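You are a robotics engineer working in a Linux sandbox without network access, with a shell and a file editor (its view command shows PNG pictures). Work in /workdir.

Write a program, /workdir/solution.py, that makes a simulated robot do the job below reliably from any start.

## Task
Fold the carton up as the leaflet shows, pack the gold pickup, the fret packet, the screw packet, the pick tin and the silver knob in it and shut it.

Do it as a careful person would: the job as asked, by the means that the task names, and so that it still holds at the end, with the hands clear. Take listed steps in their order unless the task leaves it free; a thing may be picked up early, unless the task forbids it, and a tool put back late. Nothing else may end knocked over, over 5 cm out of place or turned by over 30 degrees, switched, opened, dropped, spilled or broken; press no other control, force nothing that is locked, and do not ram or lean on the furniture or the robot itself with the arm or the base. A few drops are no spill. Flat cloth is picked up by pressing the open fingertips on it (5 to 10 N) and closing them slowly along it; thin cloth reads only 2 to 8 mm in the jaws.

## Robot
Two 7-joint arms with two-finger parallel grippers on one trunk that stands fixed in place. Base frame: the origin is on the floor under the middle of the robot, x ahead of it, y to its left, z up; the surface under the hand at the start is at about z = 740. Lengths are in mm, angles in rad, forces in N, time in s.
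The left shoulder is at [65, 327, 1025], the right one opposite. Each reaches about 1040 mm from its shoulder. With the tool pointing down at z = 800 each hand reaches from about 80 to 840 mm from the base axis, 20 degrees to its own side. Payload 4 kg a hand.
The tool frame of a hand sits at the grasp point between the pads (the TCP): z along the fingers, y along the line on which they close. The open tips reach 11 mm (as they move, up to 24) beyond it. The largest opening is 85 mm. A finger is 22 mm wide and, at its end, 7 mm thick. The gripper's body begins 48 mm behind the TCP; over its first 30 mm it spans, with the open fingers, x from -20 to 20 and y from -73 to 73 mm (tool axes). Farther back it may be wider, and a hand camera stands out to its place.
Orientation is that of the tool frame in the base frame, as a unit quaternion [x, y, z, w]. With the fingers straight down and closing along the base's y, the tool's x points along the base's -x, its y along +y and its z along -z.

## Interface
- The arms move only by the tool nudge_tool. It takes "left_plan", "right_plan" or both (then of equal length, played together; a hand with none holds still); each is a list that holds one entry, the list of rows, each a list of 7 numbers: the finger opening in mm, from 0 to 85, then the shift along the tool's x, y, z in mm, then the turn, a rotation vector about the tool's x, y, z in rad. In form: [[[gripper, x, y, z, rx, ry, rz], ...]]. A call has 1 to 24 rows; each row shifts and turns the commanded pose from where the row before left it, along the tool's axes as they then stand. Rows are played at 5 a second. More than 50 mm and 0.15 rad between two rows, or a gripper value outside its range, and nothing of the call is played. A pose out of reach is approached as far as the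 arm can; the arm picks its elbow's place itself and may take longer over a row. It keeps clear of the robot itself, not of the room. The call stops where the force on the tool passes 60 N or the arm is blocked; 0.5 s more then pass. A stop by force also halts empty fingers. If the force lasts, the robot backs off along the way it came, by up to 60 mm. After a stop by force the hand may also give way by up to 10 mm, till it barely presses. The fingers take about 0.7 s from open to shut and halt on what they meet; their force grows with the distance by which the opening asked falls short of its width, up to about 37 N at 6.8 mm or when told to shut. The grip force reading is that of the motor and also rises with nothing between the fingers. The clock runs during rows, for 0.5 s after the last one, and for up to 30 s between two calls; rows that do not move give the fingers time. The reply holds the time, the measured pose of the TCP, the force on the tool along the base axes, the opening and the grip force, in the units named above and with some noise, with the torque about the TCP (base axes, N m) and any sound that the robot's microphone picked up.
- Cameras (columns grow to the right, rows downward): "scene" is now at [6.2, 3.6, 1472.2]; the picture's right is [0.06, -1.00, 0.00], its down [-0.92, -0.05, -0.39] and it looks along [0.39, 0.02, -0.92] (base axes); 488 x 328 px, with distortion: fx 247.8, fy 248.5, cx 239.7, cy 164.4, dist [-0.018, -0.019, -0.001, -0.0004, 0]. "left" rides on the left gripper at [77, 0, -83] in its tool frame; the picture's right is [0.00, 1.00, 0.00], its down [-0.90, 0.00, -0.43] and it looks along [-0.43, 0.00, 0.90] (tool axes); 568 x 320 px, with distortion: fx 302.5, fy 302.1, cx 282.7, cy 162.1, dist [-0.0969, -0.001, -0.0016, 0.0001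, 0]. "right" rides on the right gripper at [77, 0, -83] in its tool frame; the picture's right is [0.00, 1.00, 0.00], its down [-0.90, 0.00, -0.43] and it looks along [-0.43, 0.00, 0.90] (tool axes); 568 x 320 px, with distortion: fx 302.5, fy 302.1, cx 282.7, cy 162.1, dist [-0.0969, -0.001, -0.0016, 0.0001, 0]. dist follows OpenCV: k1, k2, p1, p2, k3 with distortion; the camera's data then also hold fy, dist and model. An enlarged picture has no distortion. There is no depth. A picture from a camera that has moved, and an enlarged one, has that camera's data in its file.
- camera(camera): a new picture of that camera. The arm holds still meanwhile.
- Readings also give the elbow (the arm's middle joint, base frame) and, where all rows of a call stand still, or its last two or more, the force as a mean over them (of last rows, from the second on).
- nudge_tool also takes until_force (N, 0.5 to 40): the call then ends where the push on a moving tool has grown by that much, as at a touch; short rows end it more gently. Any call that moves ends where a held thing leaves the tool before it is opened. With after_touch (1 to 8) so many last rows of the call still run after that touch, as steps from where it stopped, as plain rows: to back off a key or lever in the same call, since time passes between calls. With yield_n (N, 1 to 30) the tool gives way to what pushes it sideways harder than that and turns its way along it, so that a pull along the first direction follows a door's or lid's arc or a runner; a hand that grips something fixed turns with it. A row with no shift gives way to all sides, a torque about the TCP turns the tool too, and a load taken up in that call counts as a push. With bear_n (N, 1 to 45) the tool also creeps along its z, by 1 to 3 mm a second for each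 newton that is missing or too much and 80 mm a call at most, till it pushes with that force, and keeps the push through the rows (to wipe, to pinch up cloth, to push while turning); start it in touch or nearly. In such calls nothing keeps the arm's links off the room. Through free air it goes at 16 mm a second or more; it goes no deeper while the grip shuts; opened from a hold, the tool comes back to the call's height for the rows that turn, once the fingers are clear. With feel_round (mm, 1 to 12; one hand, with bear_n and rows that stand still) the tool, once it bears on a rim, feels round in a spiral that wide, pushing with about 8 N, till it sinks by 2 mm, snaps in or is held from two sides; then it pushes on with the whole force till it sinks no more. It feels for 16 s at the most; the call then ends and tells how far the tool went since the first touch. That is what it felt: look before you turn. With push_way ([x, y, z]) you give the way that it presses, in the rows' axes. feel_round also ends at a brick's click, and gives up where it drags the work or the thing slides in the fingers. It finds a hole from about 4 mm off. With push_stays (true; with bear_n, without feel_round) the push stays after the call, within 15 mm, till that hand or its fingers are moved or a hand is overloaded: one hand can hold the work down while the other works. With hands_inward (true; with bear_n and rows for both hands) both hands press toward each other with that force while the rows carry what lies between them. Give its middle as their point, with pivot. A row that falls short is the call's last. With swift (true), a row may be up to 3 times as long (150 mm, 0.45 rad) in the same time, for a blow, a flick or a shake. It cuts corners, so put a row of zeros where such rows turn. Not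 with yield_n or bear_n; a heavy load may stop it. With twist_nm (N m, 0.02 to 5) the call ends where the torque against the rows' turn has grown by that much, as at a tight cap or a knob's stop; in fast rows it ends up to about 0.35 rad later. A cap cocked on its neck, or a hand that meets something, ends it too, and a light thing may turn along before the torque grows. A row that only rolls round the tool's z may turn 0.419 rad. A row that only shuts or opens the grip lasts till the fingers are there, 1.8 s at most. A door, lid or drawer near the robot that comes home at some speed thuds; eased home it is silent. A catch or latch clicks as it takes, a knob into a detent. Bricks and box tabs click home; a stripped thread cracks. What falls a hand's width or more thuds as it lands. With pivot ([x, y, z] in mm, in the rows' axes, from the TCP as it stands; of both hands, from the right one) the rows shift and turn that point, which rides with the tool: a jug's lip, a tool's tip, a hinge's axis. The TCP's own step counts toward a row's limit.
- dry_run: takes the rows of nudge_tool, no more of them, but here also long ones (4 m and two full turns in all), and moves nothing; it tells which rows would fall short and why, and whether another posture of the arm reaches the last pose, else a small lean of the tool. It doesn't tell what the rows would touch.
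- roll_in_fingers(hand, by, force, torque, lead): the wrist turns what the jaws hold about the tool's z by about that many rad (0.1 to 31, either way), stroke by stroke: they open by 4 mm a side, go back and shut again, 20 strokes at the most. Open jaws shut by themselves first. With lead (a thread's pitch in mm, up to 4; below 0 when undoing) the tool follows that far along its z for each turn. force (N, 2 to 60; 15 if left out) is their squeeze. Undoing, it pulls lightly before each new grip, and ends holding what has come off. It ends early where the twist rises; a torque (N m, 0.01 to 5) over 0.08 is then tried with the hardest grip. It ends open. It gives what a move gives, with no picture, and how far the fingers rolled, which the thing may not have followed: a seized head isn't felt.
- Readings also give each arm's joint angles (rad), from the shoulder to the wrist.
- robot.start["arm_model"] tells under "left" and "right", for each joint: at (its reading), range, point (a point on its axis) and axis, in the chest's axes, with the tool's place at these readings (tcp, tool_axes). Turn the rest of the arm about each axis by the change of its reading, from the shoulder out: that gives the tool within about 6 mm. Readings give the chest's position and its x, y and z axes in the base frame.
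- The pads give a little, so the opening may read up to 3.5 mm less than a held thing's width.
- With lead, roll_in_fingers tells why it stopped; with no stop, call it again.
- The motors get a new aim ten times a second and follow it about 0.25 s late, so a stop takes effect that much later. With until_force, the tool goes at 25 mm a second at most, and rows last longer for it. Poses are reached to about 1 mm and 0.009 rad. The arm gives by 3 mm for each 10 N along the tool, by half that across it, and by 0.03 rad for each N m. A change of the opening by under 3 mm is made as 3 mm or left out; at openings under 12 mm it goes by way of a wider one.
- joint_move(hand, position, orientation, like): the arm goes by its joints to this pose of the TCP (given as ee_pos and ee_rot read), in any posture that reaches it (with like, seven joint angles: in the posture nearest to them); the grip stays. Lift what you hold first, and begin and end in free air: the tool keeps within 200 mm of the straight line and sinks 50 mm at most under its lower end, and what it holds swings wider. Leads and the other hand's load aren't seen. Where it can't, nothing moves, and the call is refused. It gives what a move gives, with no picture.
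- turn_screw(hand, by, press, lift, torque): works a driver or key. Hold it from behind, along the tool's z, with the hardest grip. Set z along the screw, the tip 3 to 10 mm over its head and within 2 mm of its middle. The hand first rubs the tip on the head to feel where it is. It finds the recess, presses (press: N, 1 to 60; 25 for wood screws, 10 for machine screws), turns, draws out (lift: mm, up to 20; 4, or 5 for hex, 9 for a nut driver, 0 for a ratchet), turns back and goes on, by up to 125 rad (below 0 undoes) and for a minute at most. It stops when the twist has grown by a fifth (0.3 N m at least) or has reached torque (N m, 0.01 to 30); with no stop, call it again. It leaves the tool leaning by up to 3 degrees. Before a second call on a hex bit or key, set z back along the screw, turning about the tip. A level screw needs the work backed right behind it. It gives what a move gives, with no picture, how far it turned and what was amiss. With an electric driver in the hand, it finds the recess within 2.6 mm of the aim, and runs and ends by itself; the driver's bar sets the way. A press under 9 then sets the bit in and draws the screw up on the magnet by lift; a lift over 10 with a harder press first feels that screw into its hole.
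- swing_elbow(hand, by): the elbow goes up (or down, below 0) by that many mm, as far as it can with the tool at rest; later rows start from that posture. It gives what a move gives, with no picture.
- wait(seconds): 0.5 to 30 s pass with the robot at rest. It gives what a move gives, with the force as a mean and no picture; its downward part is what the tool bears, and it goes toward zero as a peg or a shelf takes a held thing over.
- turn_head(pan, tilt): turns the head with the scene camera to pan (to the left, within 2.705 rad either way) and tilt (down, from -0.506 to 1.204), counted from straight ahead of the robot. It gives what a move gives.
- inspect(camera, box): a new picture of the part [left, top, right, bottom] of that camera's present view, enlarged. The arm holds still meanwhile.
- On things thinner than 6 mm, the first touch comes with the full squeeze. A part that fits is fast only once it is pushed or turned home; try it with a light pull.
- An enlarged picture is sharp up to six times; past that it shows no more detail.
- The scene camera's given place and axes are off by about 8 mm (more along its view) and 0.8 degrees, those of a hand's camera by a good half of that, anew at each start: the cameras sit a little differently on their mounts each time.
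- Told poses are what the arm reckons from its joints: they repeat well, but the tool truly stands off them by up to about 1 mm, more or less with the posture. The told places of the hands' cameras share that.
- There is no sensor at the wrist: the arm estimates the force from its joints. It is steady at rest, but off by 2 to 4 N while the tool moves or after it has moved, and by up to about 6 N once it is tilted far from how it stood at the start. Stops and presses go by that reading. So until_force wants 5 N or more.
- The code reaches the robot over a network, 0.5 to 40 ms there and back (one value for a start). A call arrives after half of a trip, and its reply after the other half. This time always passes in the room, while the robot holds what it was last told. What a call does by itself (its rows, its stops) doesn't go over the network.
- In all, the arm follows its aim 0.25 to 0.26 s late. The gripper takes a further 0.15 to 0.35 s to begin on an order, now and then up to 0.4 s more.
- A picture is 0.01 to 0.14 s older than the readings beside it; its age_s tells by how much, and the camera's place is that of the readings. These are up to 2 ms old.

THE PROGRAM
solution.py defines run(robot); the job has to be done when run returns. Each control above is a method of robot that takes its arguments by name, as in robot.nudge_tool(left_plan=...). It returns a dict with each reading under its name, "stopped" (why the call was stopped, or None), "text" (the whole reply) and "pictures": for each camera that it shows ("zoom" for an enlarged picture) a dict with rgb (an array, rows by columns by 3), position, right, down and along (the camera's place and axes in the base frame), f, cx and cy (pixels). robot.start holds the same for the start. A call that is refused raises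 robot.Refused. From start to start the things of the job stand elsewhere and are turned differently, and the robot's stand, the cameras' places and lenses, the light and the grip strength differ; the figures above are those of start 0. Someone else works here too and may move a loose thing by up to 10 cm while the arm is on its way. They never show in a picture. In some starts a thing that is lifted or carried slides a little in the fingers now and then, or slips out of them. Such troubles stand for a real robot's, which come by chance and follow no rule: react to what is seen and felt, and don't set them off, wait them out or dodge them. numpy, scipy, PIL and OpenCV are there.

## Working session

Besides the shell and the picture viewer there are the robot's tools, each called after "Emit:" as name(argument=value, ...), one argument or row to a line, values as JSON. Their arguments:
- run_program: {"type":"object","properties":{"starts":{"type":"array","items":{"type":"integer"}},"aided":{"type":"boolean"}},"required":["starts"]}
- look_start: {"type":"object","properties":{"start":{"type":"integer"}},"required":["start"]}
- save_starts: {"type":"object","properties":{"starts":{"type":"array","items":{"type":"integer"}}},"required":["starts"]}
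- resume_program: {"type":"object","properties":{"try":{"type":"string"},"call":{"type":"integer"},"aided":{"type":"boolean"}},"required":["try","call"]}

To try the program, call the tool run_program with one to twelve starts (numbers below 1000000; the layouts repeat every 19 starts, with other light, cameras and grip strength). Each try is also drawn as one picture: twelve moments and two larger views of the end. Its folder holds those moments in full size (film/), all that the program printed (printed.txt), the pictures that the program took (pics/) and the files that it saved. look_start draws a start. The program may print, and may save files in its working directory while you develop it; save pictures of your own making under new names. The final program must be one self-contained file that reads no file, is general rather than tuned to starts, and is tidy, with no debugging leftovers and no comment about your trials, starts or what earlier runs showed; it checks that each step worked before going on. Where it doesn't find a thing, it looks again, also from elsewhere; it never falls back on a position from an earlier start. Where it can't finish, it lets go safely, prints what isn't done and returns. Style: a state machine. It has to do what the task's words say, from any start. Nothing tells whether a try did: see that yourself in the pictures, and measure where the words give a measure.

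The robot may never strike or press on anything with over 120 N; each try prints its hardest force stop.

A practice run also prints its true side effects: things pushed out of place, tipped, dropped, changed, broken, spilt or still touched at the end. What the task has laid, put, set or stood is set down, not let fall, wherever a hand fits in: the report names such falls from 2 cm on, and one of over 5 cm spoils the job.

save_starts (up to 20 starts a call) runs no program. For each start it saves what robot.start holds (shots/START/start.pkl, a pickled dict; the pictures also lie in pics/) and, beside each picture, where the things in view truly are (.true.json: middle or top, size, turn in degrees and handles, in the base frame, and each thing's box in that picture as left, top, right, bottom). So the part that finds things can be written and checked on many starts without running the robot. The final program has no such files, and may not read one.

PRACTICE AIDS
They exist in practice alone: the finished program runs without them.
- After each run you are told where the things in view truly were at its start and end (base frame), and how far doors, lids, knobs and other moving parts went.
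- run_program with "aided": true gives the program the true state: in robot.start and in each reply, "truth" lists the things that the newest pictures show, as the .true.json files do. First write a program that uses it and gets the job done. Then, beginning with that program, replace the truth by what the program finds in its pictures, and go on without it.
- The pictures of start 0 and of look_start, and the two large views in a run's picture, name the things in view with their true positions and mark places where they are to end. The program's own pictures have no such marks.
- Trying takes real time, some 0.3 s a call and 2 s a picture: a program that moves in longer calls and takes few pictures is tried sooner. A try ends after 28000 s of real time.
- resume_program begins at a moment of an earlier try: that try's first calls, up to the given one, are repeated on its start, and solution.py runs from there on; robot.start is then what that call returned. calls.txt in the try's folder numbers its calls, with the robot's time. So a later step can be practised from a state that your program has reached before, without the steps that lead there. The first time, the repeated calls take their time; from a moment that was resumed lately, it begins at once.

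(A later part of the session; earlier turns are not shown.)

```bash
cd /workdir; sed -n 1,330p src/g_job.py
```

```text
# ---------------------------------------------------------------- the job

SIDES = [h + " side" for h in HANDS]
FRONT_EARS = [h + " front ear" for h in HANDS]
BACK_EARS = [h + " back ear" for h in HANDS]
WINGS = [h + " wing" for h in HANDS]
FRONT = ["front wall", "wall top", "inner wall"]
LOCKED = {**dict.fromkeys(SIDES, 89.0), **dict.fromkeys(FRONT_EARS, 90.0), **dict(zip(FRONT, (90.0, 80.0, 100.0)))}

# The ways in which a panel, with those that hang on it, may stand when nothing holds it.
SHAPES = {name: [{name: a} for a in (0, 15, 30, 38, 46, 54, *range(62, 113, 2))] for name in PANELS}
SHAPES["front wall"] = [dict(zip(FRONT, shape)) for shape in (
    (0, 0, 0), (0, 20, 0), (90, 80, 100), *((a, *b) for a in range(12, 67, 3) for b in ((27, 6), (52, 45), (33, 70))))]
SHAPES["back wall"] = ([{"back wall": a, "lid": b, "flap": 48} for a in range(0, 64, 4) for b in range(0, 61, 10)]
                       + [{"back wall": a, "lid": b, "flap": 88} for a in (82, 86, 89) for b in range(68, 99, 2)])

TABLE_CORNERS = np.array([[x, y, TABLE] for x in (190, 1000) for y in (-540, 540)])


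class GiveUp(Exception):
    """The job can't be finished."""


class Job:
    """The state machine. A state looks, does one thing that is still due and names the next state."""

    def __init__(self, robot):
        self.arms = Arms(robot)
        self.eyes = Eyes(self.arms)
        self.frame, self.goal, self.table = None, None, None
        self.angles, self.springy, self.packed, self.glimpsed = {}, set(), {}, {}
        self.tries, self.clamping, self.holding = {}, None, None

    def run(self, state):
        try:
            while state:
                try:
                    state = state()
                except (Hitch, self.arms.robot.Refused) as hitch:
                    print(f"{state.__name__}: {hitch}")
                    self.attempt("recovering in " + state.__name__, 8)
                    self.withdraw()
        except GiveUp as reason:
            names = [s.__name__ for s in self.stages()]
            print(f"Gave up: {reason}. Not done: {', '.join(names[names.index(state.__name__):])}.")
        self.withdraw()

    def stages(self):
        return [self.survey, self.place_blank, self.calibrate, self.fold_sides, self.fold_ears, self.raise_front,
                self.lock_front, self.place_box, self.crease_lid, self.raise_lid, self.pack,
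                self.check_packing, self.shut]

    def attempt(self, what, limit):
        """Counts the tries at something, from 0."""
        self.tries[what] = self.tries.get(what, -1) + 1
        if self.tries[what] >= limit:
            raise GiveUp(f"{what} failed {limit} times")
        return self.tries[what]

    # -- getting out of the way and looking

    def withdraw(self):
        """Puts back what is held, lets go and lifts both hands clear."""
        for _ in range(4):
            try:
                grasp, self.holding = self.holding, None
                if grasp and self.holds(grasp):
                    self.set_down(grasp, [self.arms.aim["right"].above(100)], grasp.pose(floor=0.3))
                if self.clamping:
                    pose = self.arms.aim[self.clamping]
                    self.arms.move(self.clamping, [pose.opened(min(85, self.arms.gap(self.clamping) + 14))] * 4)
                    self.clamping = None
                self.arms.go({h: [pose.drawn(40), pose.drawn(40).above(200)] for h, pose in self.arms.aim.items()
                              if pose.p[2] < TABLE + 200} or {"left": [self.arms.aim["left"]]})
                return
            except (Hitch, self.arms.robot.Refused):
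                continue

    @staticmethod
    def far_pose(hand):
        return Frame(300, -450 * SIGN[hand]).pose([0, 0, 300], roll=-30 * SIGN[hand])

    def near_pose(self, hand):
        x, y, _ = self.frame.place
        return Frame(min(x, 450), y + 230 if hand == "left" else min(y - 260, -70)).pose([0, 0, 190])

    def park(self, far=False):
        """Takes the hands out of the scene camera's view of the carton, or of the whole table."""
        ways = {}
        for hand, pose in self.arms.aim.items():
            goal = self.far_pose(hand) if far else self.near_pose(hand)
            if np.linalg.norm(pose.p - goal.p) > 20:
                clear = pose.above(215 if self.angles.get("back wall") else 125)
                ways[hand] = [clear, clear.shifted([0, -SIGN[hand] * 70, 20]), goal]
        if ways:
            self.arms.go(ways)
        self.arms.sync(*(h for h in HANDS if np.linalg.norm(self.arms.lag(h)) > 4))
        for hand in filter(self.arms.twisted, HANDS):
            self.arms.move(hand, [self.far_pose(hand)])
            self.arms.jump(hand, self.far_pose(hand))

    def steady_panels(self):
        """The panels that lie flat or are locked, so that their outline tells the carton's place."""
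        steady = []
        for name, panel in PANELS.items():
            if name not in self.springy and (not panel.parent or panel.parent in steady):
                steady.append(name)
        return steady

    def solids(self):
        return [self.frame.point(s) for s in slabs(self.angles)]

    def carton_view(self):
        corners = np.vstack(self.solids())
        return self.eyes.view(np.vstack([corners + [d, d, 0] for d in (-30, 30)]))

    def locate(self):
        """Finds the carton, near its last place or else anywhere, and gives the picture."""
        for retry in range(4):
            if retry or self.frame is None:
                self.park(far=True)
                self.eyes.turn_head((0.0, 0.0, 0.15, -0.15)[retry], 0.98)
                guess = self.frame.place if self.frame else np.array([450.0, 150.0, -90.0])
                swing = 40 if self.angles else 180
                place = search_carton(self.eyes.whole, self.angles, guess, guess[2] + np.arange(-swing, swing, 5.0))[0]
                self.frame = Frame(*place)
            picture = self.carton_view()
            place, share = fit_outline([picture], self.frame.place, self.angles, self.steady_panels())
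            if share > 0.5:
                self.frame = Frame(*place)
                return picture
        raise GiveUp("the carton can't be found")

    def look(self, *names):
        """Finds the carton again and measures these creases."""
        self.park()
        picture = self.locate()
        for name in names:
            if name in self.springy:
                self.angles.update(best_shape(picture, self.frame, self.angles, SHAPES[name]))

    def in_box(self, point):
        x, y, _ = self.frame.local([*point[:2], TABLE])
        return self.angles.get("front wall") == LOCKED["front wall"] and abs(x) < SIDE_X and abs(y) < BASE_Y

    def sight(self, picture, allowed, least=0.55):
        return find_items(picture, picture.cover(self.solids()), allowed, least)

    def map_table(self):
        """Finds the carton, the things to pack that are still on the table and whatever else is there."""
        self.park(far=True)
        self.locate()
        picture = self.eyes.view(TABLE_CORNERS, 2)
        self.table = TableMap(picture, self.frame, self.angles, {})
        items = {**self.glimpsed, **self.sight(picture, self.on_table)}
        self.table = TableMap(picture, self.frame, self.angles, {n: items[n] for n in items if n not in self.packed})

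    def on_table(self, point):
        return lookup(self.table.edge, point) > -10 and not self.in_box(point)

    def scan_table(self, names):
        """Looks for things from elsewhere, with the hand's camera."""
        for x, y, roll in ((330, -330, -20), (330, -60, 0), (470, -150, -90), (450, 60, -45)):
            if not all(name in self.glimpsed for name in names):
                self.arms.move("right", [Frame(x, y).pose([0, 0, 330], roll=roll, gap=85)] * 2)
                seen = self.sight(self.eyes.shoot("right"), self.on_table)
                self.glimpsed.update({name: seen[name] for name in names if name in seen})

    # -- handling the card

    def pin(self, hand, point, lean, depth, first):
        """One hand presses the card to the table while the other comes to hover over its first pose."""
        def wide(h, pose):
            inward = max(0.0, 120 - SIGN[h] * self.frame.local(pose.p)[0])
            return pose.above(125).shifted(self.frame.vector(SIGN[h] * inward, 0, 0))

        down = [self.frame.poke(np.array([*point, CARD + z]), [0, 0, 1], lean) for z in (75, 12, *np.linspace(5, -depth, 5), -depth)]
        self.arms.go({hand: [wide(hand, down[0])] + down, OTHER[hand]: [wide(OTHER[hand], first), first.above(100)]})
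        if self.arms.lag(hand)[2] > depth + 8:
            raise Hitch("the pinning finger stands on something")

    def take_up(self, name, press):
        """Pins the card and brings a finger under a panel, flicking its edge up first if it lies flat."""
        edge, frame = EDGES[name], self.frame
        holder, load, under = OTHER[edge.hand], load_way(frame, name, press), under_way(frame, name)
        flat = self.angles.get(name, 0) < 25
        self.pin(holder, edge.pin, edge.pin_lean, 16, load[0] if flat else under[0])
        self.springy.add(name)
        if flat:
            pinned = self.arms.aim[holder]
            braced = pinned.shifted(frame.vector(*PANELS[name].outward, 0) * 6)
            self.arms.go({edge.hand: load, holder: [pinned] * 5 + [braced]})
            self.arms.move(edge.hand, flick_way(frame, name, press))
            self.arms.go({edge.hand: under, holder: [pinned]})
        else:
            self.arms.move(edge.hand, under)

    def crease(self, name, end, seconds):
        """Folds a panel well past where it is to stay, since card springs back."""
        retry = self.attempt("creasing the " + name, 6)
        hand = EDGES[name].hand
        self.take_up(name, (10, 12, 8)[retry % 3])
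        self.arms.move(hand, arc_way(self.frame, name, [*np.linspace(20, end, int(end / 15)), end, end]))
        if seconds:
            self.arms.wait(seconds)
        back = arc_way(self.frame, name, np.linspace(end, 0.5 * end - 5, 5)[1:])
        away = back[-1].shifted(self.frame.vector(*PANELS[name].outward, 0) * 14)
        self.arms.move(hand, back + [away, away.raised(60)])
        self.angles[name] = 0.55 * end

    def crease_ear(self, name, end, seconds):
        self.attempt("folding the " + name, 5)
        hand = name.split()[0]
        sx, sy = SIGN[hand], PANELS[name].outward[1]
        first = self.angles.get(name, 0) - 45
        way = ear_way(self.frame, sx, sy, [first, *np.linspace(first + 20, end, int((end - first) / 18)), end])
        self.pin(OTHER[hand], (-sx * 15, -sy * 22), (-sx * 18, -sy * 10), 9, way[0])
        self.springy.add(name)
        self.arms.move(hand, way)
        if seconds:
            self.arms.wait(seconds)
        back = ear_way(self.frame, sx, sy, [end - 20, 110, 90, 70, 58])
        self.arms.move(hand, back + [back[-1].raised(70)])
        self.angles[name] = 0.53 * end

    def drag_blank(self, goal):
        """Two fingers draw the blank over the table. It lags behind them, so they go a little farther."""
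        start = self.frame.place
        move = 1.2 * (goal - start)

        def finger(hand, u, z):
            frame = Frame(*(start[:2] + u * move[:2]), -90 + (u - 0.5) * move[2])
            return frame.pose([SIGN[hand] * 88, 0, z], (SIGN[hand] * 8, 0))

        slide = np.linspace(0, 1, int(travel(move) / 5) + 3)
        self.arms.go({h: [finger(h, 0, z) for z in (110, 60, 14, 7, 2, -1)] + [finger(h, u, -1) for u in slide]
                      + [finger(h, 1, -1), finger(h, 1, 60)] for h in HANDS})
        self.frame = Frame(*goal)

    def pull_box(self, goal):
        """The right hand slides the box over the table by its front wall."""
        self.arms.move("right", [over_front(self.frame, 0, z, 40) for z in (130, 75, 75, 25)])
        self.clamping = "right"
        self.arms.move("right", [over_front(self.frame, 0, 25, 5)] * 4)
        if not 5.5 < self.arms.gap("right") < 16:
            raise Hitch("the jaws missed the front wall")
        self.frame = Frame(*goal)
        self.arms.move("right", [over_front(self.frame, 0, 25, 5)] * 2, step=12)
        self.arms.move("right", [over_front(self.frame, 0, z, 40) for z in (25, 25, 25, 25, 100)])
        self.clamping = None

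    def bring(self, site, mover, longest):
        """Does one step toward having the carton at a fit place, and tells whether it is there."""
        self.attempt("placing the carton", 30)
        self.map_table()
        route = Route(self.table, site, self.goal)
        self.goal = route.goal
        blocking = [self.table.items[name] for name in route.in_the_way()]
        if blocking:
            self.set_aside(self.choose(blocking), route.swept())
            return False
        miss = self.goal - self.frame.place
        if np.hypot(*miss[:2]) < 7 and abs(miss[2]) < 2.5:
            self.goal = None
            del self.tries["placing the carton"]
            return True
        mover(route.leg(longest))
        return False

    # -- handling the things to pack

    def choose(self, items):
        cost, grasp = min((best_grasp(self.table, item) for item in items), key=lambda option: option[0])
        if cost > 300:
            raise Hitch("no way to grasp the " + " or the ".join(item.name for item in items))
        return grasp

    def close_look(self, grasp):
        """The thing as the hand's camera sees it, from a second side too in case of glare."""
        item, hover = grasp.item, grasp.pose().raised(80).opened(85)
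        aside = grasp.pose(yaw=grasp.yaw + (90 if grasp.yaw < -185 else -90)).above(260).opened(85)
        for way in ([hover.above(260), hover], [hover.above(260), aside]):
            self.arms.move("right", way)
            seen = self.sight(self.eyes.shoot("right"), lambda p: np.linalg.norm(p[:2] - item.place[:2]) < 30)
            if item.name in seen:
                self.arms.move("right", [way[0], hover] if way[1] is aside else [hover])
                return seen[item.name]
        raise Hitch(f"the {item.name} is no longer where it was seen")

    def pick(self, grasp):
        """Looks at a thing from close by, grips it and lifts it. Gives the grasp as it was made."""
        name, arms = grasp.item.name, self.arms
        self.attempt("taking the " + name, 10)
        self.glimpsed.pop(name, None)
        seen = self.close_look(grasp)
        swing = wrap(seen.place[2] - grasp.item.place[2], -90, 180) if not seen.round else 0
        if abs(swing) > 15 or seen.size != grasp.item.size:
            grasp = self.choose([seen])
        else:
            grasp = grasp._replace(item=seen, yaw=grasp.yaw + swing)
        pose = grasp.pose()
        arms.move("right", [pose.raised(80), pose.raised(45), pose.raised(32)])
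        if arms.move("right", [pose, pose], step=10, until_force=9) and arms.measured("right").p[2] > pose.p[2] + 5:
            raise Hitch(f"a finger met something beside the {name}")
        self.clamping = "right"
        arms.move("right", [pose.opened(grasp.width - 9)] * 5)
        self.check_hold(grasp)
        self.holding = grasp
        arms.move("right", [arms.aim["right"].raised(dz) for dz in (15, 60)], carrying=True)
        return grasp

    def holds(self, grasp):
        return -4.5 < self.arms.gap("right") - grasp.width < 5

    def check_hold(self, grasp):
        if not self.holds(grasp):
            raise Hitch(f"the {grasp.item.name} isn't in the jaws")

    def set_down(self, grasp, via, pose):
        """Carries the held thing over these poses to its place and lets go once it rests there."""
        arms, squeeze = self.arms, grasp.width - 9
        arms.move("right", [p.opened(squeeze) for p in (*via, pose.raised(62))], carrying=True)
        self.check_hold(grasp)
        arms.move("right", [pose.opened(squeeze)] * 2, step=12, carrying=True, until_force=8)
        self.check_hold(grasp)
        if arms.measured("right").p[2] > pose.p[2] + 30:
            raise Hitch(f"the {grasp.item.name} met something on its way down")
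        self.holding = None
        rest = arms.aim["right"].opened(min(85, grasp.width + 7))
```

```bash
cd /workdir; sed -n 331,640p src/g_job.py; cat dev/aid.py
```

```text
        arms.move("right", [rest] * 4 + [rest.raised(25), rest.raised(110)])
        self.clamping = None

    def over_lid(self, pose):
        """The poses that lift a carried thing over the raised lid, if it isn't to the box's right on its way there."""
        now = self.arms.aim["right"]
        behind = self.angles.get("back wall") and min(self.frame.local([now.p, pose.p])[:, 0]) < 140
        return [now.above(240), pose.above(240)] if behind else []

    def set_aside(self, grasp, needed):
        """Moves a thing to a free place within easy reach."""
        spot = free_spot(self.table, grasp, needed)
        grasp = self.pick(grasp)
        pose = grasp.pose(spot, floor=0.3)
        self.set_down(grasp, self.over_lid(pose), pose)

    def slot(self, item):
        """The thing's own place in the box, or the nearest one that is free."""
        own = np.array(KINDS[item.name].slot, float)
        half = np.array(item.size[:2]) / 2
        limit = [74, 51] - half
        spots = np.mgrid[-limit[0] - 5:limit[0] + 6:2, 2 - limit[1]:limit[1] + 1:2].reshape(2, -1).T
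        spots = np.vstack([own, spots])
        cost = np.linalg.norm(spots - own, axis=1)
        for other in self.packed.values():
            corners = self.frame.local(other.solid())[:, :2]
            for span, weight in ((half + 1, 3.0), ([half[0] + 15, TIP_HALF_WIDTH], 2.0)):
                overlap = np.minimum(spots + span, corners.max(0)) - np.maximum(spots - span, corners.min(0))
                cost += weight * np.clip(overlap, 0, None).prod(1)
        return self.frame.point([*spots[cost.argmin()], 0])

    def look_in_box(self, names):
        """Notes what the hand's camera sees in the box, from more sides while any of these things is unseen."""
        seen = {}
        if not self.in_box(self.arms.aim["right"].p):
            self.arms.move("right", [self.frame.pose([220, -25, 220], gap=85)])
        for x, y, roll in ((0, -25, 0), (45, -35, -25), (-35, -55, 0)):
            self.arms.move("right", [self.frame.pose([x, y, 150], roll=roll, gap=85)] * 2)
            seen = {**self.sight(self.eyes.shoot("right"), self.in_box, 0.45), **seen}
            if all(name in seen for name in names):
                break
        self.packed.update({name: seen[name] for name in names if name in seen})
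        return [name for name in names if name not in seen]

    # -- the states

    def survey(self):
        for hand in HANDS:
            self.arms.jump(hand, self.far_pose(hand))
        self.locate()
        self.frame = Frame(*self.frame.place[:2], wrap(self.frame.place[2], -270))
        return self.place_blank

    def place_blank(self):
        return self.calibrate if self.bring(BLANK_SITE, self.drag_blank, 90) else self.place_blank

    def calibrate(self):
        """The blank serves as a target: first for the right hand's camera, then for the scene camera."""
        self.attempt("calibrating the cameras", 4)
        self.locate()
        before, pictures = self.frame.place, []
        for x, y, roll in ((0, -70, 0), (-50, 30, -90), (40, 110, -180)):
            pose = self.frame.pose([x, y, 215], roll=roll, gap=85)
            while pose.stretch("right") > MOST_STRETCH - 10:
                pose = pose.shifted(5 * unit([*(SHOULDER["right"] - pose.p)[:2], 0]))
            self.arms.move("right", [pose, pose])
            pictures.append(self.eyes.shoot("right"))
        self.park()
        scene = self.locate()
        if travel(self.frame.place - before) > 3:
            return self.place_blank
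        place, _ = fit_outline(pictures, before, {}, spans=(25, 12))
        place, share = fit_outline(pictures, place, {}, free_mount=True, spans=(12, 5, 3, 3))
        _, scene_share = fit_outline([scene], place, {}, free_place=False, free_mount=True, spans=(28, 12, 5, 3))
        if share < 0.3 or scene_share < 0.5:
            for camera in self.eyes.cameras.values():
                camera.mount = np.zeros(6)
            return self.calibrate
        self.frame = Frame(*place)
        return self.fold_sides

    def fold_sides(self):
        self.look(*SIDES)
        for name in SIDES:
            angle = self.angles.get(name, 0)
            if angle < 68:
                self.crease(name, 152 if angle < 60 else 162, 10)
                return self.fold_sides
        return self.fold_ears

    def ear_due(self, names):
        """Folds one ear that doesn't stand far enough in. The back ones have to clear the back wall."""
        for name in names:
            angle, back = self.angles.get(name, 0), name in BACK_EARS
            if angle < (88 if back else 62):
                self.crease_ear(name, 168 if back else 158, (15 if angle > 60 else 6) if back else 3 * (angle > 45))
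                return True
        return False

    def fold_ears(self):
        self.look(*SIDES, *FRONT_EARS, *BACK_EARS)
        fresh = [name for name in BACK_EARS if self.angles.get(name, 0) < 60]
        return self.fold_ears if self.ear_due(fresh + FRONT_EARS) else self.raise_front

    def raise_front(self):
        self.look("front wall")
        if self.angles.get("front wall", 0) > 25:
            return self.lock_front
        retry = self.attempt("raising the front wall", 6)
        self.take_up("inner wall", (10, 12, 8)[retry % 3])
        self.springy.update(FRONT)
        way = front_way(self.frame)
        self.arms.move("right", way, step=25)
        self.arms.wait(2)
        self.arms.move("right", way[:3:-1] + [way[3].shifted(self.frame.vector(0, -15, 0)), way[3].raised(60)])
        self.angles.update(zip(FRONT, (45, 20, 10)))
        return self.raise_front

    def roll_front(self):
        """Rolls the inner wall over the ears and pinches it in while the left finger presses its tabs down."""
        frame, arms, edge = self.frame, self.arms, EDGES["inner wall"]
        way = roll_way(frame, self.angles["inner wall"] > 25)
        self.pin("left", edge.pin, edge.pin_lean, 14, way[0])
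        arms.move("right", way[:2])
        arms.move("right", way[2:], step=12)
        arms.move("left", [frame.pose([-25, 50, 70], (-12, 25)), frame.pose([-75, 20, 80], (-30, 15))]
                  + [on_front(frame, z) for z in (80, 60, 52)])
        self.clamping = "right"
        for _ in range(3):
            arms.move("left", [on_front(frame, 45)] * 2)
            arms.move("right", [over_front(frame, 40, 9, 0)] * 6)
            if arms.gap("right") > 11:
                arms.move("right", [over_front(frame, 40, 10, 0, rock) for rock in (8, 8, -8, -8, 0, 0)])
            arms.move("left", [on_front(frame, z) for z in (41, 37, 37)])
            arms.move("right", [over_front(frame, 40, 9, 22)] * 5)
            if self.clicks() >= 2:
                break
        self.clamping = None
        arms.go({"right": [over_front(frame, 40, z, 30) for z in (9, 9, 80)], "left": [on_front(frame, 80)]})

    def clicks(self):
        return self.arms.heard.count("click")

    def lock_front(self):
        """Closes the double wall until it stands and both of its tabs have clicked."""
        self.look("front wall")
        if self.angles["front wall"] < 25:
            return self.raise_front
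        if self.angles["front wall"] < 78:
            self.attempt("rolling the front wall", 5)
            self.arms.heard = ""
            self.roll_front()
            return self.lock_front
        if self.clicks() < 2:
            retry = self.attempt("locking the front wall", 6)
            self.arms.move("right", [self.frame.pose([(0, -55, 55)[retry % 3], -64, z], roll=-90)
                                     for z in (80, 80, 60, 54, 48, 43, 38 - retry, 38 - retry, 80)])
            return self.lock_front
        self.angles.update(LOCKED)
        self.springy -= set(SIDES + FRONT_EARS + FRONT)
        return self.place_box

    def place_box(self):
        return self.crease_lid if self.bring(BOX_SITE, self.pull_box, 200) else self.place_box

    def crease_lid(self):
        """Wings and flap get their creases while the table still backs the lid."""
        self.look(*BACK_EARS, *WINGS, "flap")
        if self.ear_due(BACK_EARS):
            return self.crease_lid
        for name in WINGS:
            angle = self.angles.get(name, 0)
            if angle < 88:
                self.crease(name, 165, 5 if angle < 60 else 15)
                return self.crease_lid
        if self.angles.get("flap", 0) < 25:
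            # A flap that is only half folded springs against the front wall and so keeps the lid shut.
            self.crease("flap", 100, 0)
            return self.crease_lid
        return self.raise_lid

    def raise_lid(self):
        self.look("back wall")
        frame, arms, back = self.frame, self.arms, self.angles.get("back wall", 0)
        if back > 34:
            return self.pack
        self.attempt("raising the back wall", 5)
        wing = frame.pose([-WING_X + 1, 185, 13], (4, 25))
        self.pin("right", (45, -20), (15, -12), 12, wing.opened(30).raised(50))
        self.springy.update(("back wall", "lid"))
        if back < 12:
            arms.move("left", [wing.opened(30).raised(50)] + [wing.opened(30)] * 2)
            self.clamping = "left"
            arms.move("left", [wing] * 3 + [with_back_wall(frame, wing, a) for a in np.linspace(8, 62, 8)])
            arms.wait(2)
            arms.move("left", [with_back_wall(frame, wing.opened(30).raised(dz), 62) for dz in (0, 0, 0, 60)])
            self.clamping = None
        else:
            arms.move("left", [frame.pose([-170, 200, 190])])
        self.angles.update({"back wall": 45, "lid": 0})
        sweep = behind_lid(frame, -30, range(14, 63, 8), 22, 0)
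        arms.move("left", [frame.pose([-100, 200, 190]), frame.pose([-60, 285, 150], (0, 2)),
                           frame.pose([-30, 285, 25], (0, 10))], step=40)
        sweep += [on_lid(frame, -30, b, c, 22, 0) for b, c in ((62, 15), (70, 18), (78, 21), (85, 22))]
        arms.move("left", sweep, step=25)
        arms.wait(6)
        arms.move("left", sweep[:1:-1] + [frame.pose([-90, 235, 90], (0, 8)), frame.pose([-190, 225, 110])])
        return self.raise_lid

    def pack(self):
        self.attempt("packing", 40)
        self.map_table()
        if not self.table.items:
            return self.check_packing
        grasp = self.choose(self.table.items.values())
        if not grasp.upright:
            self.set_aside(grasp, cv2.dilate(footprint(self.table.solids), np.ones((21, 21), np.uint8)))
            return self.pack
        grasp = self.pick(grasp)
        name, spot, yaw = grasp.item.name, self.slot(grasp.item), self.frame.place[2]
        beside = grasp.pose(self.frame.point([max(190, self.frame.local(self.arms.aim["right"].p)[0]), -10, 0]), yaw, 65)
        self.set_down(grasp, self.over_lid(beside) + [beside], grasp.pose(spot, yaw, CARD + 0.3))
        self.packed[name] = grasp.item._replace(place=np.r_[spot[:2], yaw])
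        self.look_in_box([name])
        return self.pack

    def check_packing(self):
        """Whatever isn't seen in the box is sought on the table again."""
        unseen = self.look_in_box(list(KINDS))
        if unseen:
            retry = self.attempt("finding the " + " and the ".join(unseen), 3)
            self.scan_table(unseen)
            self.packed = {name: item for name, item in self.packed.items() if name not in self.glimpsed}
            if len(self.packed) < len(KINDS):
                self.eyes.turn_head((-0.25, 0.0, 0.25)[retry], 0.9)
                return self.pack
        return self.shut

    def shut(self):
        self.look("back wall")
        back, lid = self.angles["back wall"], self.angles["lid"]
        if back > 84 and back + lid > 176:
            return None
        self.attempt("shutting the lid", 6)
        if back > 80:
            self.arms.move("left", [on_lid(self.frame, -20, 90, a, 0, 90) for a in (50, lid - 10, lid, 88, 93, 93, 50)], step=15)
        else:
            self.tuck_lid()
        self.arms.wait(8)
        return self.shut

    def tuck_lid(self):
        frame, arms = self.frame, self.arms

        def stop(y, z):
            return frame.poke(np.array([0, y, z]), [0, -1, 0], (12, -12))

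        def push(*stations):
            return [on_lid(frame, -20, back, lid, lean, 90) for back, lid, lean in stations]

        # The right finger keeps the box from sliding while the left one brings the lid over.
        sweep = behind_lid(frame, -20, (38, 46, 54, 62), 24, 90)
        arms.go({"left": [frame.pose([-190, 235, 110], (0, 8), 90), frame.pose([-20, 240, 90], (0, 15), 90), sweep[0]],
                 "right": [stop(-80, 120), stop(-76, 20), stop(-BASE_Y - MID, 15)]})
        arms.move("left", sweep[1:] + push((62, 12, 25), (75, 16, 25), (88, 22, 28), (90, 33, 30), (90, 43, 30)), step=25)
        arms.move("right", [stop(-85, 20), stop(-105, 150)])
        arms.move("left", push((90, 52, 32), (90, 60, 35)), step=20)

        # The right finger takes the lid over by its flap, so that the left hand can go astride the hinge.
        arms.move("right", [on_flap(frame, 60, 45, 20), on_flap(frame, 60, 50), on_flap(frame, 60, 62)], step=20)
        arms.move("left", [arms.aim["left"].drawn(30)] + [astride_lid(frame, 60, 10).drawn(30)] * 3
                  + [astride_lid(frame, 60, back) for back in (8, 4, 0)])

        # The flap is bent in behind the front wall and the lid is lowered onto it.
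        bends = list(zip((70, 80, 90, 98, 106), (0.9, 1.7, 2.6, 3.3, 4.0)))
        arms.go({"right": [on_flap(frame, 60, flap, shift=d) for flap, d in bends],
                 "left": [astride_lid(frame, 60, -0.7 * d) for _, d in bends]})
        arms.go({"right": [on_flap(frame, lid, 106, shift=4) for lid in (64, 68, 71, 74)],
                 "left": [astride_lid(frame, lid, -3) for lid in (64, 68, 71, 74)]})
        arms.go({"right": [rear_edge(frame, y, z) for y, z in ((-51, 55), (-53, 54), (-53, 54))],
                 "left": [astride_lid(frame, lid, -3) for lid in (78, 82, 82)]})
        arms.go({"right": [rear_edge(frame, -62, 57), rear_edge(frame, -80, 60), rear_edge(frame, -85, 115)],
                 "left": [astride_lid(frame, 82)]})
        arms.move("left", [astride_lid(frame, lid) for lid in (85, 88, 90, 91, 91)])
        off = astride_lid(frame, 86, 6)
        arms.move("left", [off, off.drawn(60), frame.pose([-200, 90, 200], roll=90)])
        self.angles.update({"back wall": 89, "lid": 91, "flap": 88, **dict.fromkeys(WINGS + BACK_EARS, 94)})


def run(robot):
    job = Job(robot)
    job.run(job.survey)


# ======== development aid (never part of the final program)
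import pickle as _pickle, json as _json, time as _time, traceback as _tb
np.set_printoptions(precision=1, suppress=True, linewidth=200)
_T = {}; _seen = {}; _LOG = open("log.txt", "w"); _REC = open("rec.jsonl", "w"); _N = [0]; _ST = open("states.pkl", "wb"); _JOB = []
def _log(*a): print(*a, file=_LOG, flush=True)
def _nm(n): return n.replace("carton ", "").replace("lid wing", "wing").replace("lid flap", "flap")
def _ab(n): return "".join(w[0] for w in n.split()).upper()
def _ang(): return " ".join(f"{_ab(_nm(n))}={t['now']:.0f}" for n, t in sorted(_seen.items()) if abs(t.get("now", 0)) > 1.5)
_call = Arms.call
def _c(self, name, **kw):
    r = _call(self, name, **kw); _N[0] += 1
    if r.get("truth") and r.get("pictures"):
        _seen.clear()
        for t in r["truth"]:
            if t["name"] in KINDS and t["name"] in _T and np.linalg.norm(np.subtract(t["centre"], _T[t["name"]]["centre"])) > 3: _log("   moved", t["name"], _T[t["name"]]["centre"], "->", t["centre"], "tilt", t["tilt"])
            _T[t["name"]] = t; _seen[t["name"]] = t
    if r.get("pictures"):
        j = _JOB[0]; cam = j.eyes.cameras[kw["camera"]]
        print(_json.dumps(dict(n=_N[0], call=name, kw=kw, state=_JOB[1:], truth=r.get("truth"), mount=cam.mount.tolist(), green=None if cam.green is None else cam.green.tolist(),
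              place=j.frame.place.tolist() if j.frame else None, angles={k: float(v) for k, v in j.angles.items()}, springy=sorted(j.springy))), file=_REC, flush=True)
    where = lambda: " < ".join(f"{f.name}:{f.lineno}" for f in _tb.extract_stack()[::-1] if f.name not in ("_c", "<lambda>", "go", "move", "w", "run", "<module>") and "solution" in f.filename)[:60]
    if r.get("stopped"): _log("   STOP", _N[0], where(), r["stopped"][:110])
    for l in r.get("text", "").splitlines():
        if any(w in l.lower() for w in ("heard", "short by")): _log("   >", _N[0], where(), l[:200])
    if name == "nudge_tool":
        for h in HANDS:
            q = np.degrees(r[h + "_joint angles"])
            if (abs(q) > [168, 120, 168, 143, 168, 113, 170]).any() or q[3] < 10: _log("   joints", _N[0], where(), h, q.round())
        F = {h: np.linalg.norm(r[h + "_ft_force"]) for h in HANDS}
        if max(F.values()) > 36: _log("   force", _N[0], where(), {h: round(f) for h, f in F.items()})
    return r
Arms.call = _c
def _wrap(n):
    f = getattr(Job, n)
    def w(self):
        _JOB[:] = [self, n]; _log(f"== {n} call {_N[0]} t={self.arms.reply['t']:.0f}")
        _pickle.dump((_N[0], n, dict(place=self.frame.place if self.frame else None, goal=self.goal, angles=self.angles, springy=self.springy, packed={k: tuple(v) for k, v in self.packed.items()},
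                     cams={k: (c.mount, c.green) for k, c in self.eyes.cameras.items()}, gaps={h: p.gap for h, p in self.arms.aim.items()})), _ST); _ST.flush()
        if n in STOP_AT: raise StopIteration
        try: return f(self)
        except Hitch as h: _log("   HITCH", h); raise
    w.__name__ = n; setattr(Job, n, w)
for _n in "survey place_blank calibrate fold_sides fold_ears raise_front lock_front place_box crease_lid raise_lid pack check_packing shut".split(): _wrap(_n)
_fit = fit_outline
def fit_outline(pictures, place, angles, *a, **k):
    p, share = _fit(pictures, place, angles, *a, **k); c = _T.get("carton")
    _log(f"   fit {p} share {share:.2f}", "" if not c else f"err {np.array([*(p[:2] - c['centre'][:2]), wrap(p[2] - c['yaw'])])} tilt {c['tilt']} | {_ang()}")
    return p, share
_best = best_shape
def _true(name):
    S = {_nm(n): t for n, t in _seen.items()}
    if "now" in S.get(name, {}): return S[name]["now"]
    c = _T["carton"]; F = Frame(*c["centre"][:2], c["yaw"])
    for child, parent, s in (("wall top", "front wall", -1), ("inner wall", "front wall", -1), ("lid", "back wall", 1)):
        if name == parent and child in S:
            _, y, z = F.local(S[child]["pivot"]); a = np.degrees(np.arctan2(z - 1.4, s * y - BASE_Y))
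            return a - (7 if child == "inner wall" and a > 20 else 0)
def best_shape(picture, frame, angles, shapes):
    v = _best(picture, frame, angles, shapes); t = {n: _true(n) if "carton" in _T else None for n in v}
    _log("      " + " ".join(f"{_ab(n)} {v[n]}/{t[n] if t[n] is None else round(t[n])}" for n in v), "BAD" if any(t[n] is not None and abs(v[n] - t[n]) > (7 if n not in FRONT[1:] + ["flap"] else 25) for n in v) else "")
    return v
_find = find_items
def find_items(picture, *a, **k):
    found = _find(picture, *a, **k)
    _log("   items", " | ".join(f"{n.split()[0]} {f.match:.2f} " + (str(f.place[:2] - _T[n]["centre"][:2]) if n in _T else str(f.place)) + ("TIPPED" if f.size != KINDS[n].size else "") for n, f in found.items()))
    return found
_pick = Job.pick
def _p(self, g): _log("   pick", g.item.name, g.item.place, f"yaw {g.yaw:.0f}", g.lean, g.width, g.gap); return _pick(self, g)
Job.pick = _p
_route = Route.__init__
def _r(self, *a): _route(self, *a); _log("   route", self.goal, len(self.way), f"unfit {self.unfitness(self.goal):.1f} risk {self.risk(self.way).max():.0f}", self.in_the_way())
Route.__init__ = _r
def _peek(arms, tag, box=None):
    if not _T: return
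    j = _JOB[0]
    if box is None: arms.call("camera", camera="scene")
    else: j.eyes.view(j.frame.point(np.array(box[:3]) + box[3] * np.array([[1, 1, 0], [-1, -1, 0], [1, -1, 0], [-1, 1, 0]])))
    L = lambda h: f"{h[0]}: F{j.frame.R.T @ arms.reply[h + '_ft_force']} lag{j.frame.R.T @ arms.lag(h)} g{arms.gap(h):.0f}"
    _log("   peek", _N[0], tag, _ang(), _T["carton"]["centre"], _T["carton"]["yaw"], *(L(h) for h in HANDS if arms.aim[h].p[2] < TABLE + 120))
RESUME = None
def _restore(robot):
    n, name, s = RESUME; _N[0] = n
    if "left_ee_pos" not in robot.start: robot.start = robot.wait(seconds=0.5); _N[0] += 1
    j = Job(robot); _JOB[:] = [j, name]; j.frame = Frame(*s["place"]); j.goal = s["goal"]; j.angles = s["angles"]; j.springy = set(s["springy"]); j.packed = {k: Item(*v) for k, v in s["packed"].items()}
    for k, (m, g) in s["cams"].items(): j.eyes.cameras[k].mount = np.array(m); j.eyes.cameras[k].green = None if g is None else np.array(g, np.float32)
    for h, g in s["gaps"].items(): j.arms.aim[h] = j.arms.aim[h].opened(g)
    j.eyes.whole = j.eyes.shoot("scene")
    return j, getattr(j, name)
STOP_AT = ()
def _main(j, state): j.run(state)
_run = run
def run(robot):
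    t0 = _time.time()
    try: _main(*_restore(robot)) if RESUME else _run(robot)
    except StopIteration: pass
    j = _JOB[0]
    _peek(j.arms, "end"); print(f"{_time.time() - t0:.0f}s", _ang(), {k: v for k, v in j.tries.items() if v and not k.startswith(("pack", "plac"))})
def _peek_all(box=None):
    go = Arms.go; k = [0]
    def g2(self, *a, **kw):
        r = go(self, *a, **kw); k[0] += 1; _peek(self, f"go{k[0]}", box); return r
    Arms.go = g2
```

```bash
cd /workdir; for s in 14 0 12; do echo "#### $s"; ./lg 052_start$s | sed -n '/== crease_lid/,$p' | cut -c1-210 | head -30; done
```

```text
#### 14
== crease_lid call 274 t=483
   fit [394.4 174.6 -91.8] share 1.00 err [-0.6 -1.4  0.2] tilt 0 | FW=89 IW=92 LBE=98 LFE=90 LS=89 RBE=96 RFE=90 RS=89 WT=87
      LBE 96/98 
      RBE 96/96 
== crease_lid call 283 t=510
   fit [395.3 175.6 -92.5] share 1.00 err [-0.7 -1.4 -0.5] tilt 0 | FW=89 IW=92 LBE=97 LFE=90 LS=89 RBE=96 RFE=90 RS=89 WT=87
      LBE 98/97 
      RBE 96/96 
      LW 98/None 
== crease_lid call 292 t=535
   fit [395.7 174.1 -92.4] share 0.92 err [-1.3 -0.9 -0.4] tilt 0 | FW=89 IW=92 LBE=97 LFE=90 LS=89 RBE=96 RFE=90 RS=89 WT=87
      LBE 98/97 
      RBE 96/96 
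      LW 98/None 
      RW 0/None 
== crease_lid call 301 t=558
   fit [396.2 172.6 -92.4] share 0.91 err [-0.8 -1.4 -0.4] tilt 0 | FW=89 IW=92 LBE=97 LFE=90 LS=89 RBE=96 RFE=90 RS=89 WT=87
      LBE 96/97 
      RBE 96/96 
      LW 98/None 
      RW 0/None 
== crease_lid call 310 t=581
   fit [396.8 171.1 -92.3] share 0.91 err [-1.2 -0.9 -0.3] tilt 0 | FW=89 IW=92 LBE=97 LFE=90 LS=89 RBE=96 RFE=90 RS=89 WT=87
      LBE 98/97 
      RBE 96/96 
      LW 98/None 
      RW 0/None 
== crease_lid call 319 t=604
   fit [396.9 170.  -92.3] share 0.91 err [-1.1 -1.  -0.3] tilt 0 | FW=89 IW=93 LBE=97 LFE=90 LS=89 RBE=96 RFE=90 RS=89 WT=87
      LBE 98/97 
#### 0
== crease_lid call 213 t=452
   fit [396.9 207.9 -91.2] share 1.00 err [-0.1 -1.1 -0.2] tilt 0 | LBE=95 LFE=90 LS=89 RBE=94 RFE=90 RS=89 WT=89
      LBE 94/95 
      RBE 94/94 
== crease_lid call 222 t=479
   fit [397. 206. -92.] share 1.00 err [-0. -1.  0.] tilt 0 | LBE=95 LFE=90 LS=89 RBE=94 RFE=90 RS=89 WT=89
      LBE 94/95 
      RBE 92/94 
      LW 94/None 
== crease_lid call 231 t=504
   fit [397.5 204.6 -91.8] share 0.90 err [ 0.5 -1.4  0.2] tilt 0 | LBE=95 LFE=90 LS=89 RBE=94 RFE=90 RS=89 WT=89
      LBE 94/95 
      RBE 94/94 
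      LW 94/None 
      RW 0/None 
== crease_lid call 240 t=527
   fit [397.8 203.2 -91.7] share 0.91 err [-0.2 -0.8  0.3] tilt 0 | LBE=95 LFE=90 LS=89 RBE=94 RFE=90 RS=89 WT=89
      LBE 94/95 
      RBE 94/94 
      LW 94/None 
      RW 0/None 
== crease_lid call 249 t=553
   fit [398.5 201.3 -91.7] share 0.90 err [ 0.5 -0.7  0.3] tilt 0 | LBE=95 LFE=90 LS=89 RBE=94 RFE=90 RS=89 WT=89
      LBE 94/95 
      RBE 94/94 
      LW 94/None 
      RW 0/None 
== crease_lid call 258 t=576
   fit [398.8 200.  -91.6] share 0.91 err [-0.2 -1.   0.4] tilt 0 | LBE=95 LFE=90 LS=89 RBE=94 RFE=90 RS=89 WT=89
      LBE 94/95 
#### 12
== crease_lid call 185 t=365
   fit [398.1 173.2 -91.8] share 1.00 err [ 0.1 -0.8 -0.8] tilt 0 | FW=89 IW=90 LBE=94 LFE=90 LS=90 RBE=95 RFE=90 RS=89 WT=89
      LBE 94/94 
      RBE 94/95 
== crease_lid call 194 t=393
   fit [399.  174.  -92.4] share 1.00 err [ 1.  -1.  -0.4] tilt 0 | FW=89 IW=90 LBE=94 LFE=90 LS=90 RBE=95 RFE=90 RS=89 WT=89
      LBE 94/94 
      RBE 94/95 
      LW 100/None 
== crease_lid call 203 t=417
   fit [399.2 173.3 -92.3] share 1.00 err [ 0.2 -0.7 -0.3] tilt 0 | IW=90 LBE=94 LFE=90 LW=98 LS=90 RBE=95 RFE=90 RS=89 WT=89
      LBE 94/94 
      RBE 94/95 
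      LW 98/98 
      RW 86/None 
== crease_lid call 210 t=448
   fit [398.9 173.3 -92.3] share 0.99 err [ 0.9 -0.7 -0.3] tilt 0 | IW=90 LBE=94 LFE=90 LW=98 LS=90 RBE=95 RFE=90 RS=89 WT=89
      LBE 94/94 
      RBE 94/95 
      LW 98/98 
      RW 86/None 
== crease_lid call 217 t=478
   fit [398.6 173.4 -92.2] share 0.99 err [ 0.6 -0.6 -0.2] tilt 0 | IW=90 LBE=94 LFE=90 LW=98 LS=89 RBE=95 RFE=90 RS=89 WT=89
      LBE 94/94 
      RBE 94/95 
      LW 98/98 
      RW 86/None 
== crease_lid call 224 t=508
   fit [398.6 173.4 -92.2] share 1.00 err [ 0.6 -0.6 -0.2] tilt 0 | IW=90 LBE=94 LFE=90 LW=98 LS=89 RBE=95 RFE=90 RS=89 WT=89
      LBE 94/94 
```

```bash
cd /workdir; ./lg 052_start13 | sed -n '/== fold_sides/,/== fold_ears/p' | cut -c1-200; echo; ./lg 052_start4 | sed -n '/== crease_lid/,$p' | cut -c1-200 | head -70
```

```text
== fold_sides call 232 t=357
   fit [467.4 173.5 -88.4] share 0.94 err [-0.6  0.5 -0.4] tilt 0 | 
== fold_sides call 240 t=383
   fit [468.2 174.1 -88.9] share 0.92 err [-0.8  0.1  0.1] tilt 0 | LBE=-10 LFE=-10 LS=86
      LS 84/86 
== fold_sides call 249 t=411
   fit [468.  172.7 -88.9] share 0.77 err [-1.   0.7  0.1] tilt 0 | LBE=-10 LFE=-10 LS=86
      LS 84/86 
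      RS 15/0 BAD
   force 253 take_up:1254 < crease:1264 < fold_sides:1478 {'left': 37, 'right': 5}
   force 254 take_up:1255 < crease:1264 < fold_sides:1478 {'left': 36, 'right': 1}
== fold_sides call 258 t=438
   fit [467.8 172.3 -88.9] share 0.76 err [-0.2  0.3  0.1] tilt 0 | LBE=-10 LFE=-10 LS=86
      LS 84/86 
      RS 0/0 
== fold_sides call 267 t=466
   fit [467.7 171.9 -88.9] share 0.76 err [-0.3 -0.1  0.1] tilt 0 | LBE=-10 LFE=-10 LS=86
      LS 84/86 
      RS 0/0 
   force 271 take_up:1254 < crease:1264 < fold_sides:1478 {'left': 38, 'right': 6}
   force 272 take_up:1255 < crease:1264 < fold_sides:1478 {'left': 37, 'right': 2}
== fold_sides call 276 t=494
   fit [467.8 170.3 -88.9] share 0.78 err [-0.2  0.3  0.1] tilt 0 | LBE=-10 LFE=-10 LS=86
      LS 84/86 
      RS 15/0 BAD
   force 280 take_up:1254 < crease:1264 < fold_sides:1478 {'left': 37, 'right': 4}
   STOP 281 take_up:1255 < crease:1264 < fold_sides:1478 stopped in row 2 (left hand): the force on the tool passed its limit at 60 N (the readings are from after the 
   HITCH stopped in row 2 (left hand): the force on the tool passed its limit at 60 N (the readings are from after the stop)
== fold_sides call 282 t=505
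   fit [468.1 167.8 -89. ] share 0.89 err [-0.9 -0.2  0. ] tilt 0 | LBE=-10 LFE=-10 LS=86
      LS 84/86 
      RS 15/0 BAD
   force 285 pin:1240 < take_up:1249 < crease:1264 < fold_sides:1478 {'left': 40, 'right': 0}
   force 286 take_up:1254 < crease:1264 < fold_sides:1478 {'left': 44, 'right': 11}
   force 287 take_up:1255 < crease:1264 < fold_sides:1478 {'left': 42, 'right': 2}
   force 289 crease:1265 < fold_sides:1478 {'left': 36, 'right': 12}
   force 291 crease:1270 < fold_sides:1478 {'left': 38, 'right': 2}
== fold_sides call 291 t=536
   fit [467.5 167.3 -88.9] share 0.84 err [-0.5  0.3  0.1] tilt 0 | LBE=-10 LFE=-10 LS=86 RBE=-12 RFE=-12 RS=86
      LS 84/86 
      RS 84/86 
== fold_ears call 293 t=538

== crease_lid call 264 t=518
   fit [399.5 175.3 -89.3] share 1.00 err [-0.5  0.3 -0.3] tilt 0 | LBE=95 LFE=90 LS=89 RBE=95 RFE=90 RS=89 WT=82
      LBE 94/95 
      RBE 96/95 
== crease_lid call 273 t=544
   fit [401.1 176.8 -89.9] share 0.99 err [ 0.1 -0.2  0.1] tilt 0 | LBE=95 LFE=90 LW=97 LS=89 RBE=95 RFE=90 RS=89 WT=82
      LBE 94/95 
      RBE 96/95 
      LW 96/97 
== crease_lid call 282 t=567
   fit [402.  176.2 -89.7] share 1.00 err [ 0.   0.2 -0.7] tilt 0 | LBE=95 LFE=90 LW=97 LS=89 RBE=95 RFE=90 RS=89 WT=82
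      LBE 98/95 
      RBE 96/95 
      LW 98/97 
      RW 88/None 
== crease_lid call 290 t=586
   fit [400.4 172.7 -87.7] share 1.00 err [ 0.4 -0.3 -0.7] tilt 0 | LBE=95 LFE=90 LW=97 LS=89 RBE=95 RFE=90 RS=89 WT=82
      LBE 96/95 
      RBE 96/95 
      LW 98/97 
      RW 92/None 
      F 62/None 
== raise_lid call 292 t=590
   fit [400.3 172.7 -87.7] share 1.00 err [ 0.3 -0.3 -0.7] tilt 0 | LBE=95 LFE=90 LW=97 LS=89 RBE=95 RFE=90 RS=89 WT=82
   joints 298 raise_lid:1587 left [-22.  26. -61. 143. 104.  46.  52.]
== raise_lid call 302 t=624
   fit [398.2 175.  -86.3] share 0.99 err [ 0.2 -0.  -0.3] tilt 0 | LBE=95 LFE=90 LW=94 LS=89 RBE=95 RFE=90 RW=90 RS=89
      BW 44/None L 0/None F 48/None 
== pack call 304 t=627
   fit [398.1 175.  -86.4] share 1.00 err [ 0.1  0.  -0.4] tilt 0 | FW=89 IW=97 LBE=95 LFE=90 LW=94 LS=89 F=46 WT=82
   items screw 1.00 [-1.9 -0.5] | pick 0.99 [-2.9 -4.1] | gold 0.92 [-2.2 -2.1] | fret 0.87 [-2.7 -1.7] | silver 0.77 [-3.5 -0.2]
   pick silver knob [ 615.5 -148.2    0. ] yaw -105 (0, 0) 19 45
   items silver 0.90 [1.  1.4]
   moved silver knob [619.0, -148.0, 750.0] -> [362.0, 225.0, 753.0] tilt 0
   items silver 1.10 [2.9 3.4]
== pack call 322 t=657
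   fit [398.2 175.  -86.4] share 1.00 err [ 0.2 -0.  -0.4] tilt 0 | FW=89 IW=97 LBE=95 LFE=90 LW=94 LS=89 F=46 WT=82
   items pick 1.00 [-1.8 -1.8] | screw 1.00 [-0.8 -0.6] | gold 0.91 [-2.7 -2.2] | fret 0.87 [-2.2 -1.6]
   pick screw packet [569.2 -92.6  44. ] yaw -136 (0, 0) 36 62
   items screw 1.00 [1.5 0.9]
   moved screw packet [570.0, -92.0, 750.0] -> [379.0, 119.0, 753.0] tilt 0
   items silver 1.10 [3.2 1. ] | screw 0.73 [1.4 1. ]
== pack call 340 t=686
   fit [398.1 175.1 -86.4] share 1.00 err [ 0.1  0.1 -0.4] tilt 0 | FW=89 IW=97 LBE=95 LFE=90 LW=94 LS=89 F=46 WT=82
   items pick 1.00 [-1.4 -2.1] | gold 0.91 [-2.  -2.2] | fret 0.87 [-1.8 -0.7]
   pick fret packet [ 735.2 -211.7  161. ] yaw -199 (0, 0) 30 56
   > 347 close_look:1345 < pick:1357 < _p:1753 < pack:1610 right hand out of reach, approached as far as the arm can: row 12 (row 12: joint 4 at its end (1 is at the shoulder); short by 6.0 mm and 0.0
   joints 347 close_look:1345 < pick:1357 < _p:1753 < pack:1610 right [  9.  67. -54.   2.  54. 111.  61.]
   items 
   > 349 close_look:1345 < pick:1357 < _p:1753 < pack:1610 right hand out of reach, approached as far as the arm can: row 1 (row 1: joint 4 at its end (1 is at the shoulder); short by 5.0 mm and 0.017
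   joints 349 close_look:1345 < pick:1357 < _p:1753 < pack:1610 right [ 10.  68. -54.   1.  54. 111.  61.]
   items 
   HITCH the fret packet is no longer where it was seen
   joints 351 withdraw:1135 right [ 10.  68. -54.   1.  54. 111.  61.]
== pack call 351 t=698
   fit [398.2 175.  -86.4] share 1.00 err [ 0.2  0.  -0.4] tilt 0 | FW=89 IW=97 LBE=95 LFE=90 LW=94 LS=89 F=46 WT=82
   items pick 1.00 [-1.6 -2.9] | gold 0.91 [-1.4 -2.3] | fret 0.88 [-3.3 -2. ]
   pick fret packet [ 733.7 -213.   161. ] yaw -199 (0, 0) 30 56
   > 358 close_look:1345 < pick:1357 < _p:1753 < pack:1610 right hand out of reach, approached as far as the arm can: row 12 (row 12: joint 4 at its end (1 is at the shoulder); short by 5.0 mm and 0.0
   joints 358 close_look:1345 < pick:1357 < _p:1753 < pack:1610 right [  8.  67. -54.   5.  52. 110.  59.]
   items 
   > 360 close_look:1345 < pick:1357 < _p:1753 < pack:1610 right hand out of reach, approached as far as the arm can: row 1 (row 1: joint 4 at its end (1 is at the shoulder); short by 5.0 mm and 0.0 r
   joints 360 close_look:1345 < pick:1357 < _p:1753 < pack:1610 right [  9.  67. -53.   3.  52. 111.  59.]
   items 
   HITCH the fret packet is no longer where it was seen
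   joints 362 withdraw:1135 right [  9.  67. -53.   3.  52. 111.  59.]
== pack call 362 t=709
   fit [398.1 175.  -86.4] share 1.00 err [ 0.1 -0.  -0.4] tilt 0 | FW=89 IW=97 LBE=95 LFE=90 LW=94 LS=89 F=46 WT=82
   items pick 1.00 [-2.4 -2.6] | gold 0.91 [-2.  -2.2] | fret 0.87 [-1.7 -0.5]
   pick fret packet [ 735.3 -211.5  161. ] yaw -199 (0, 0) 30 56
```

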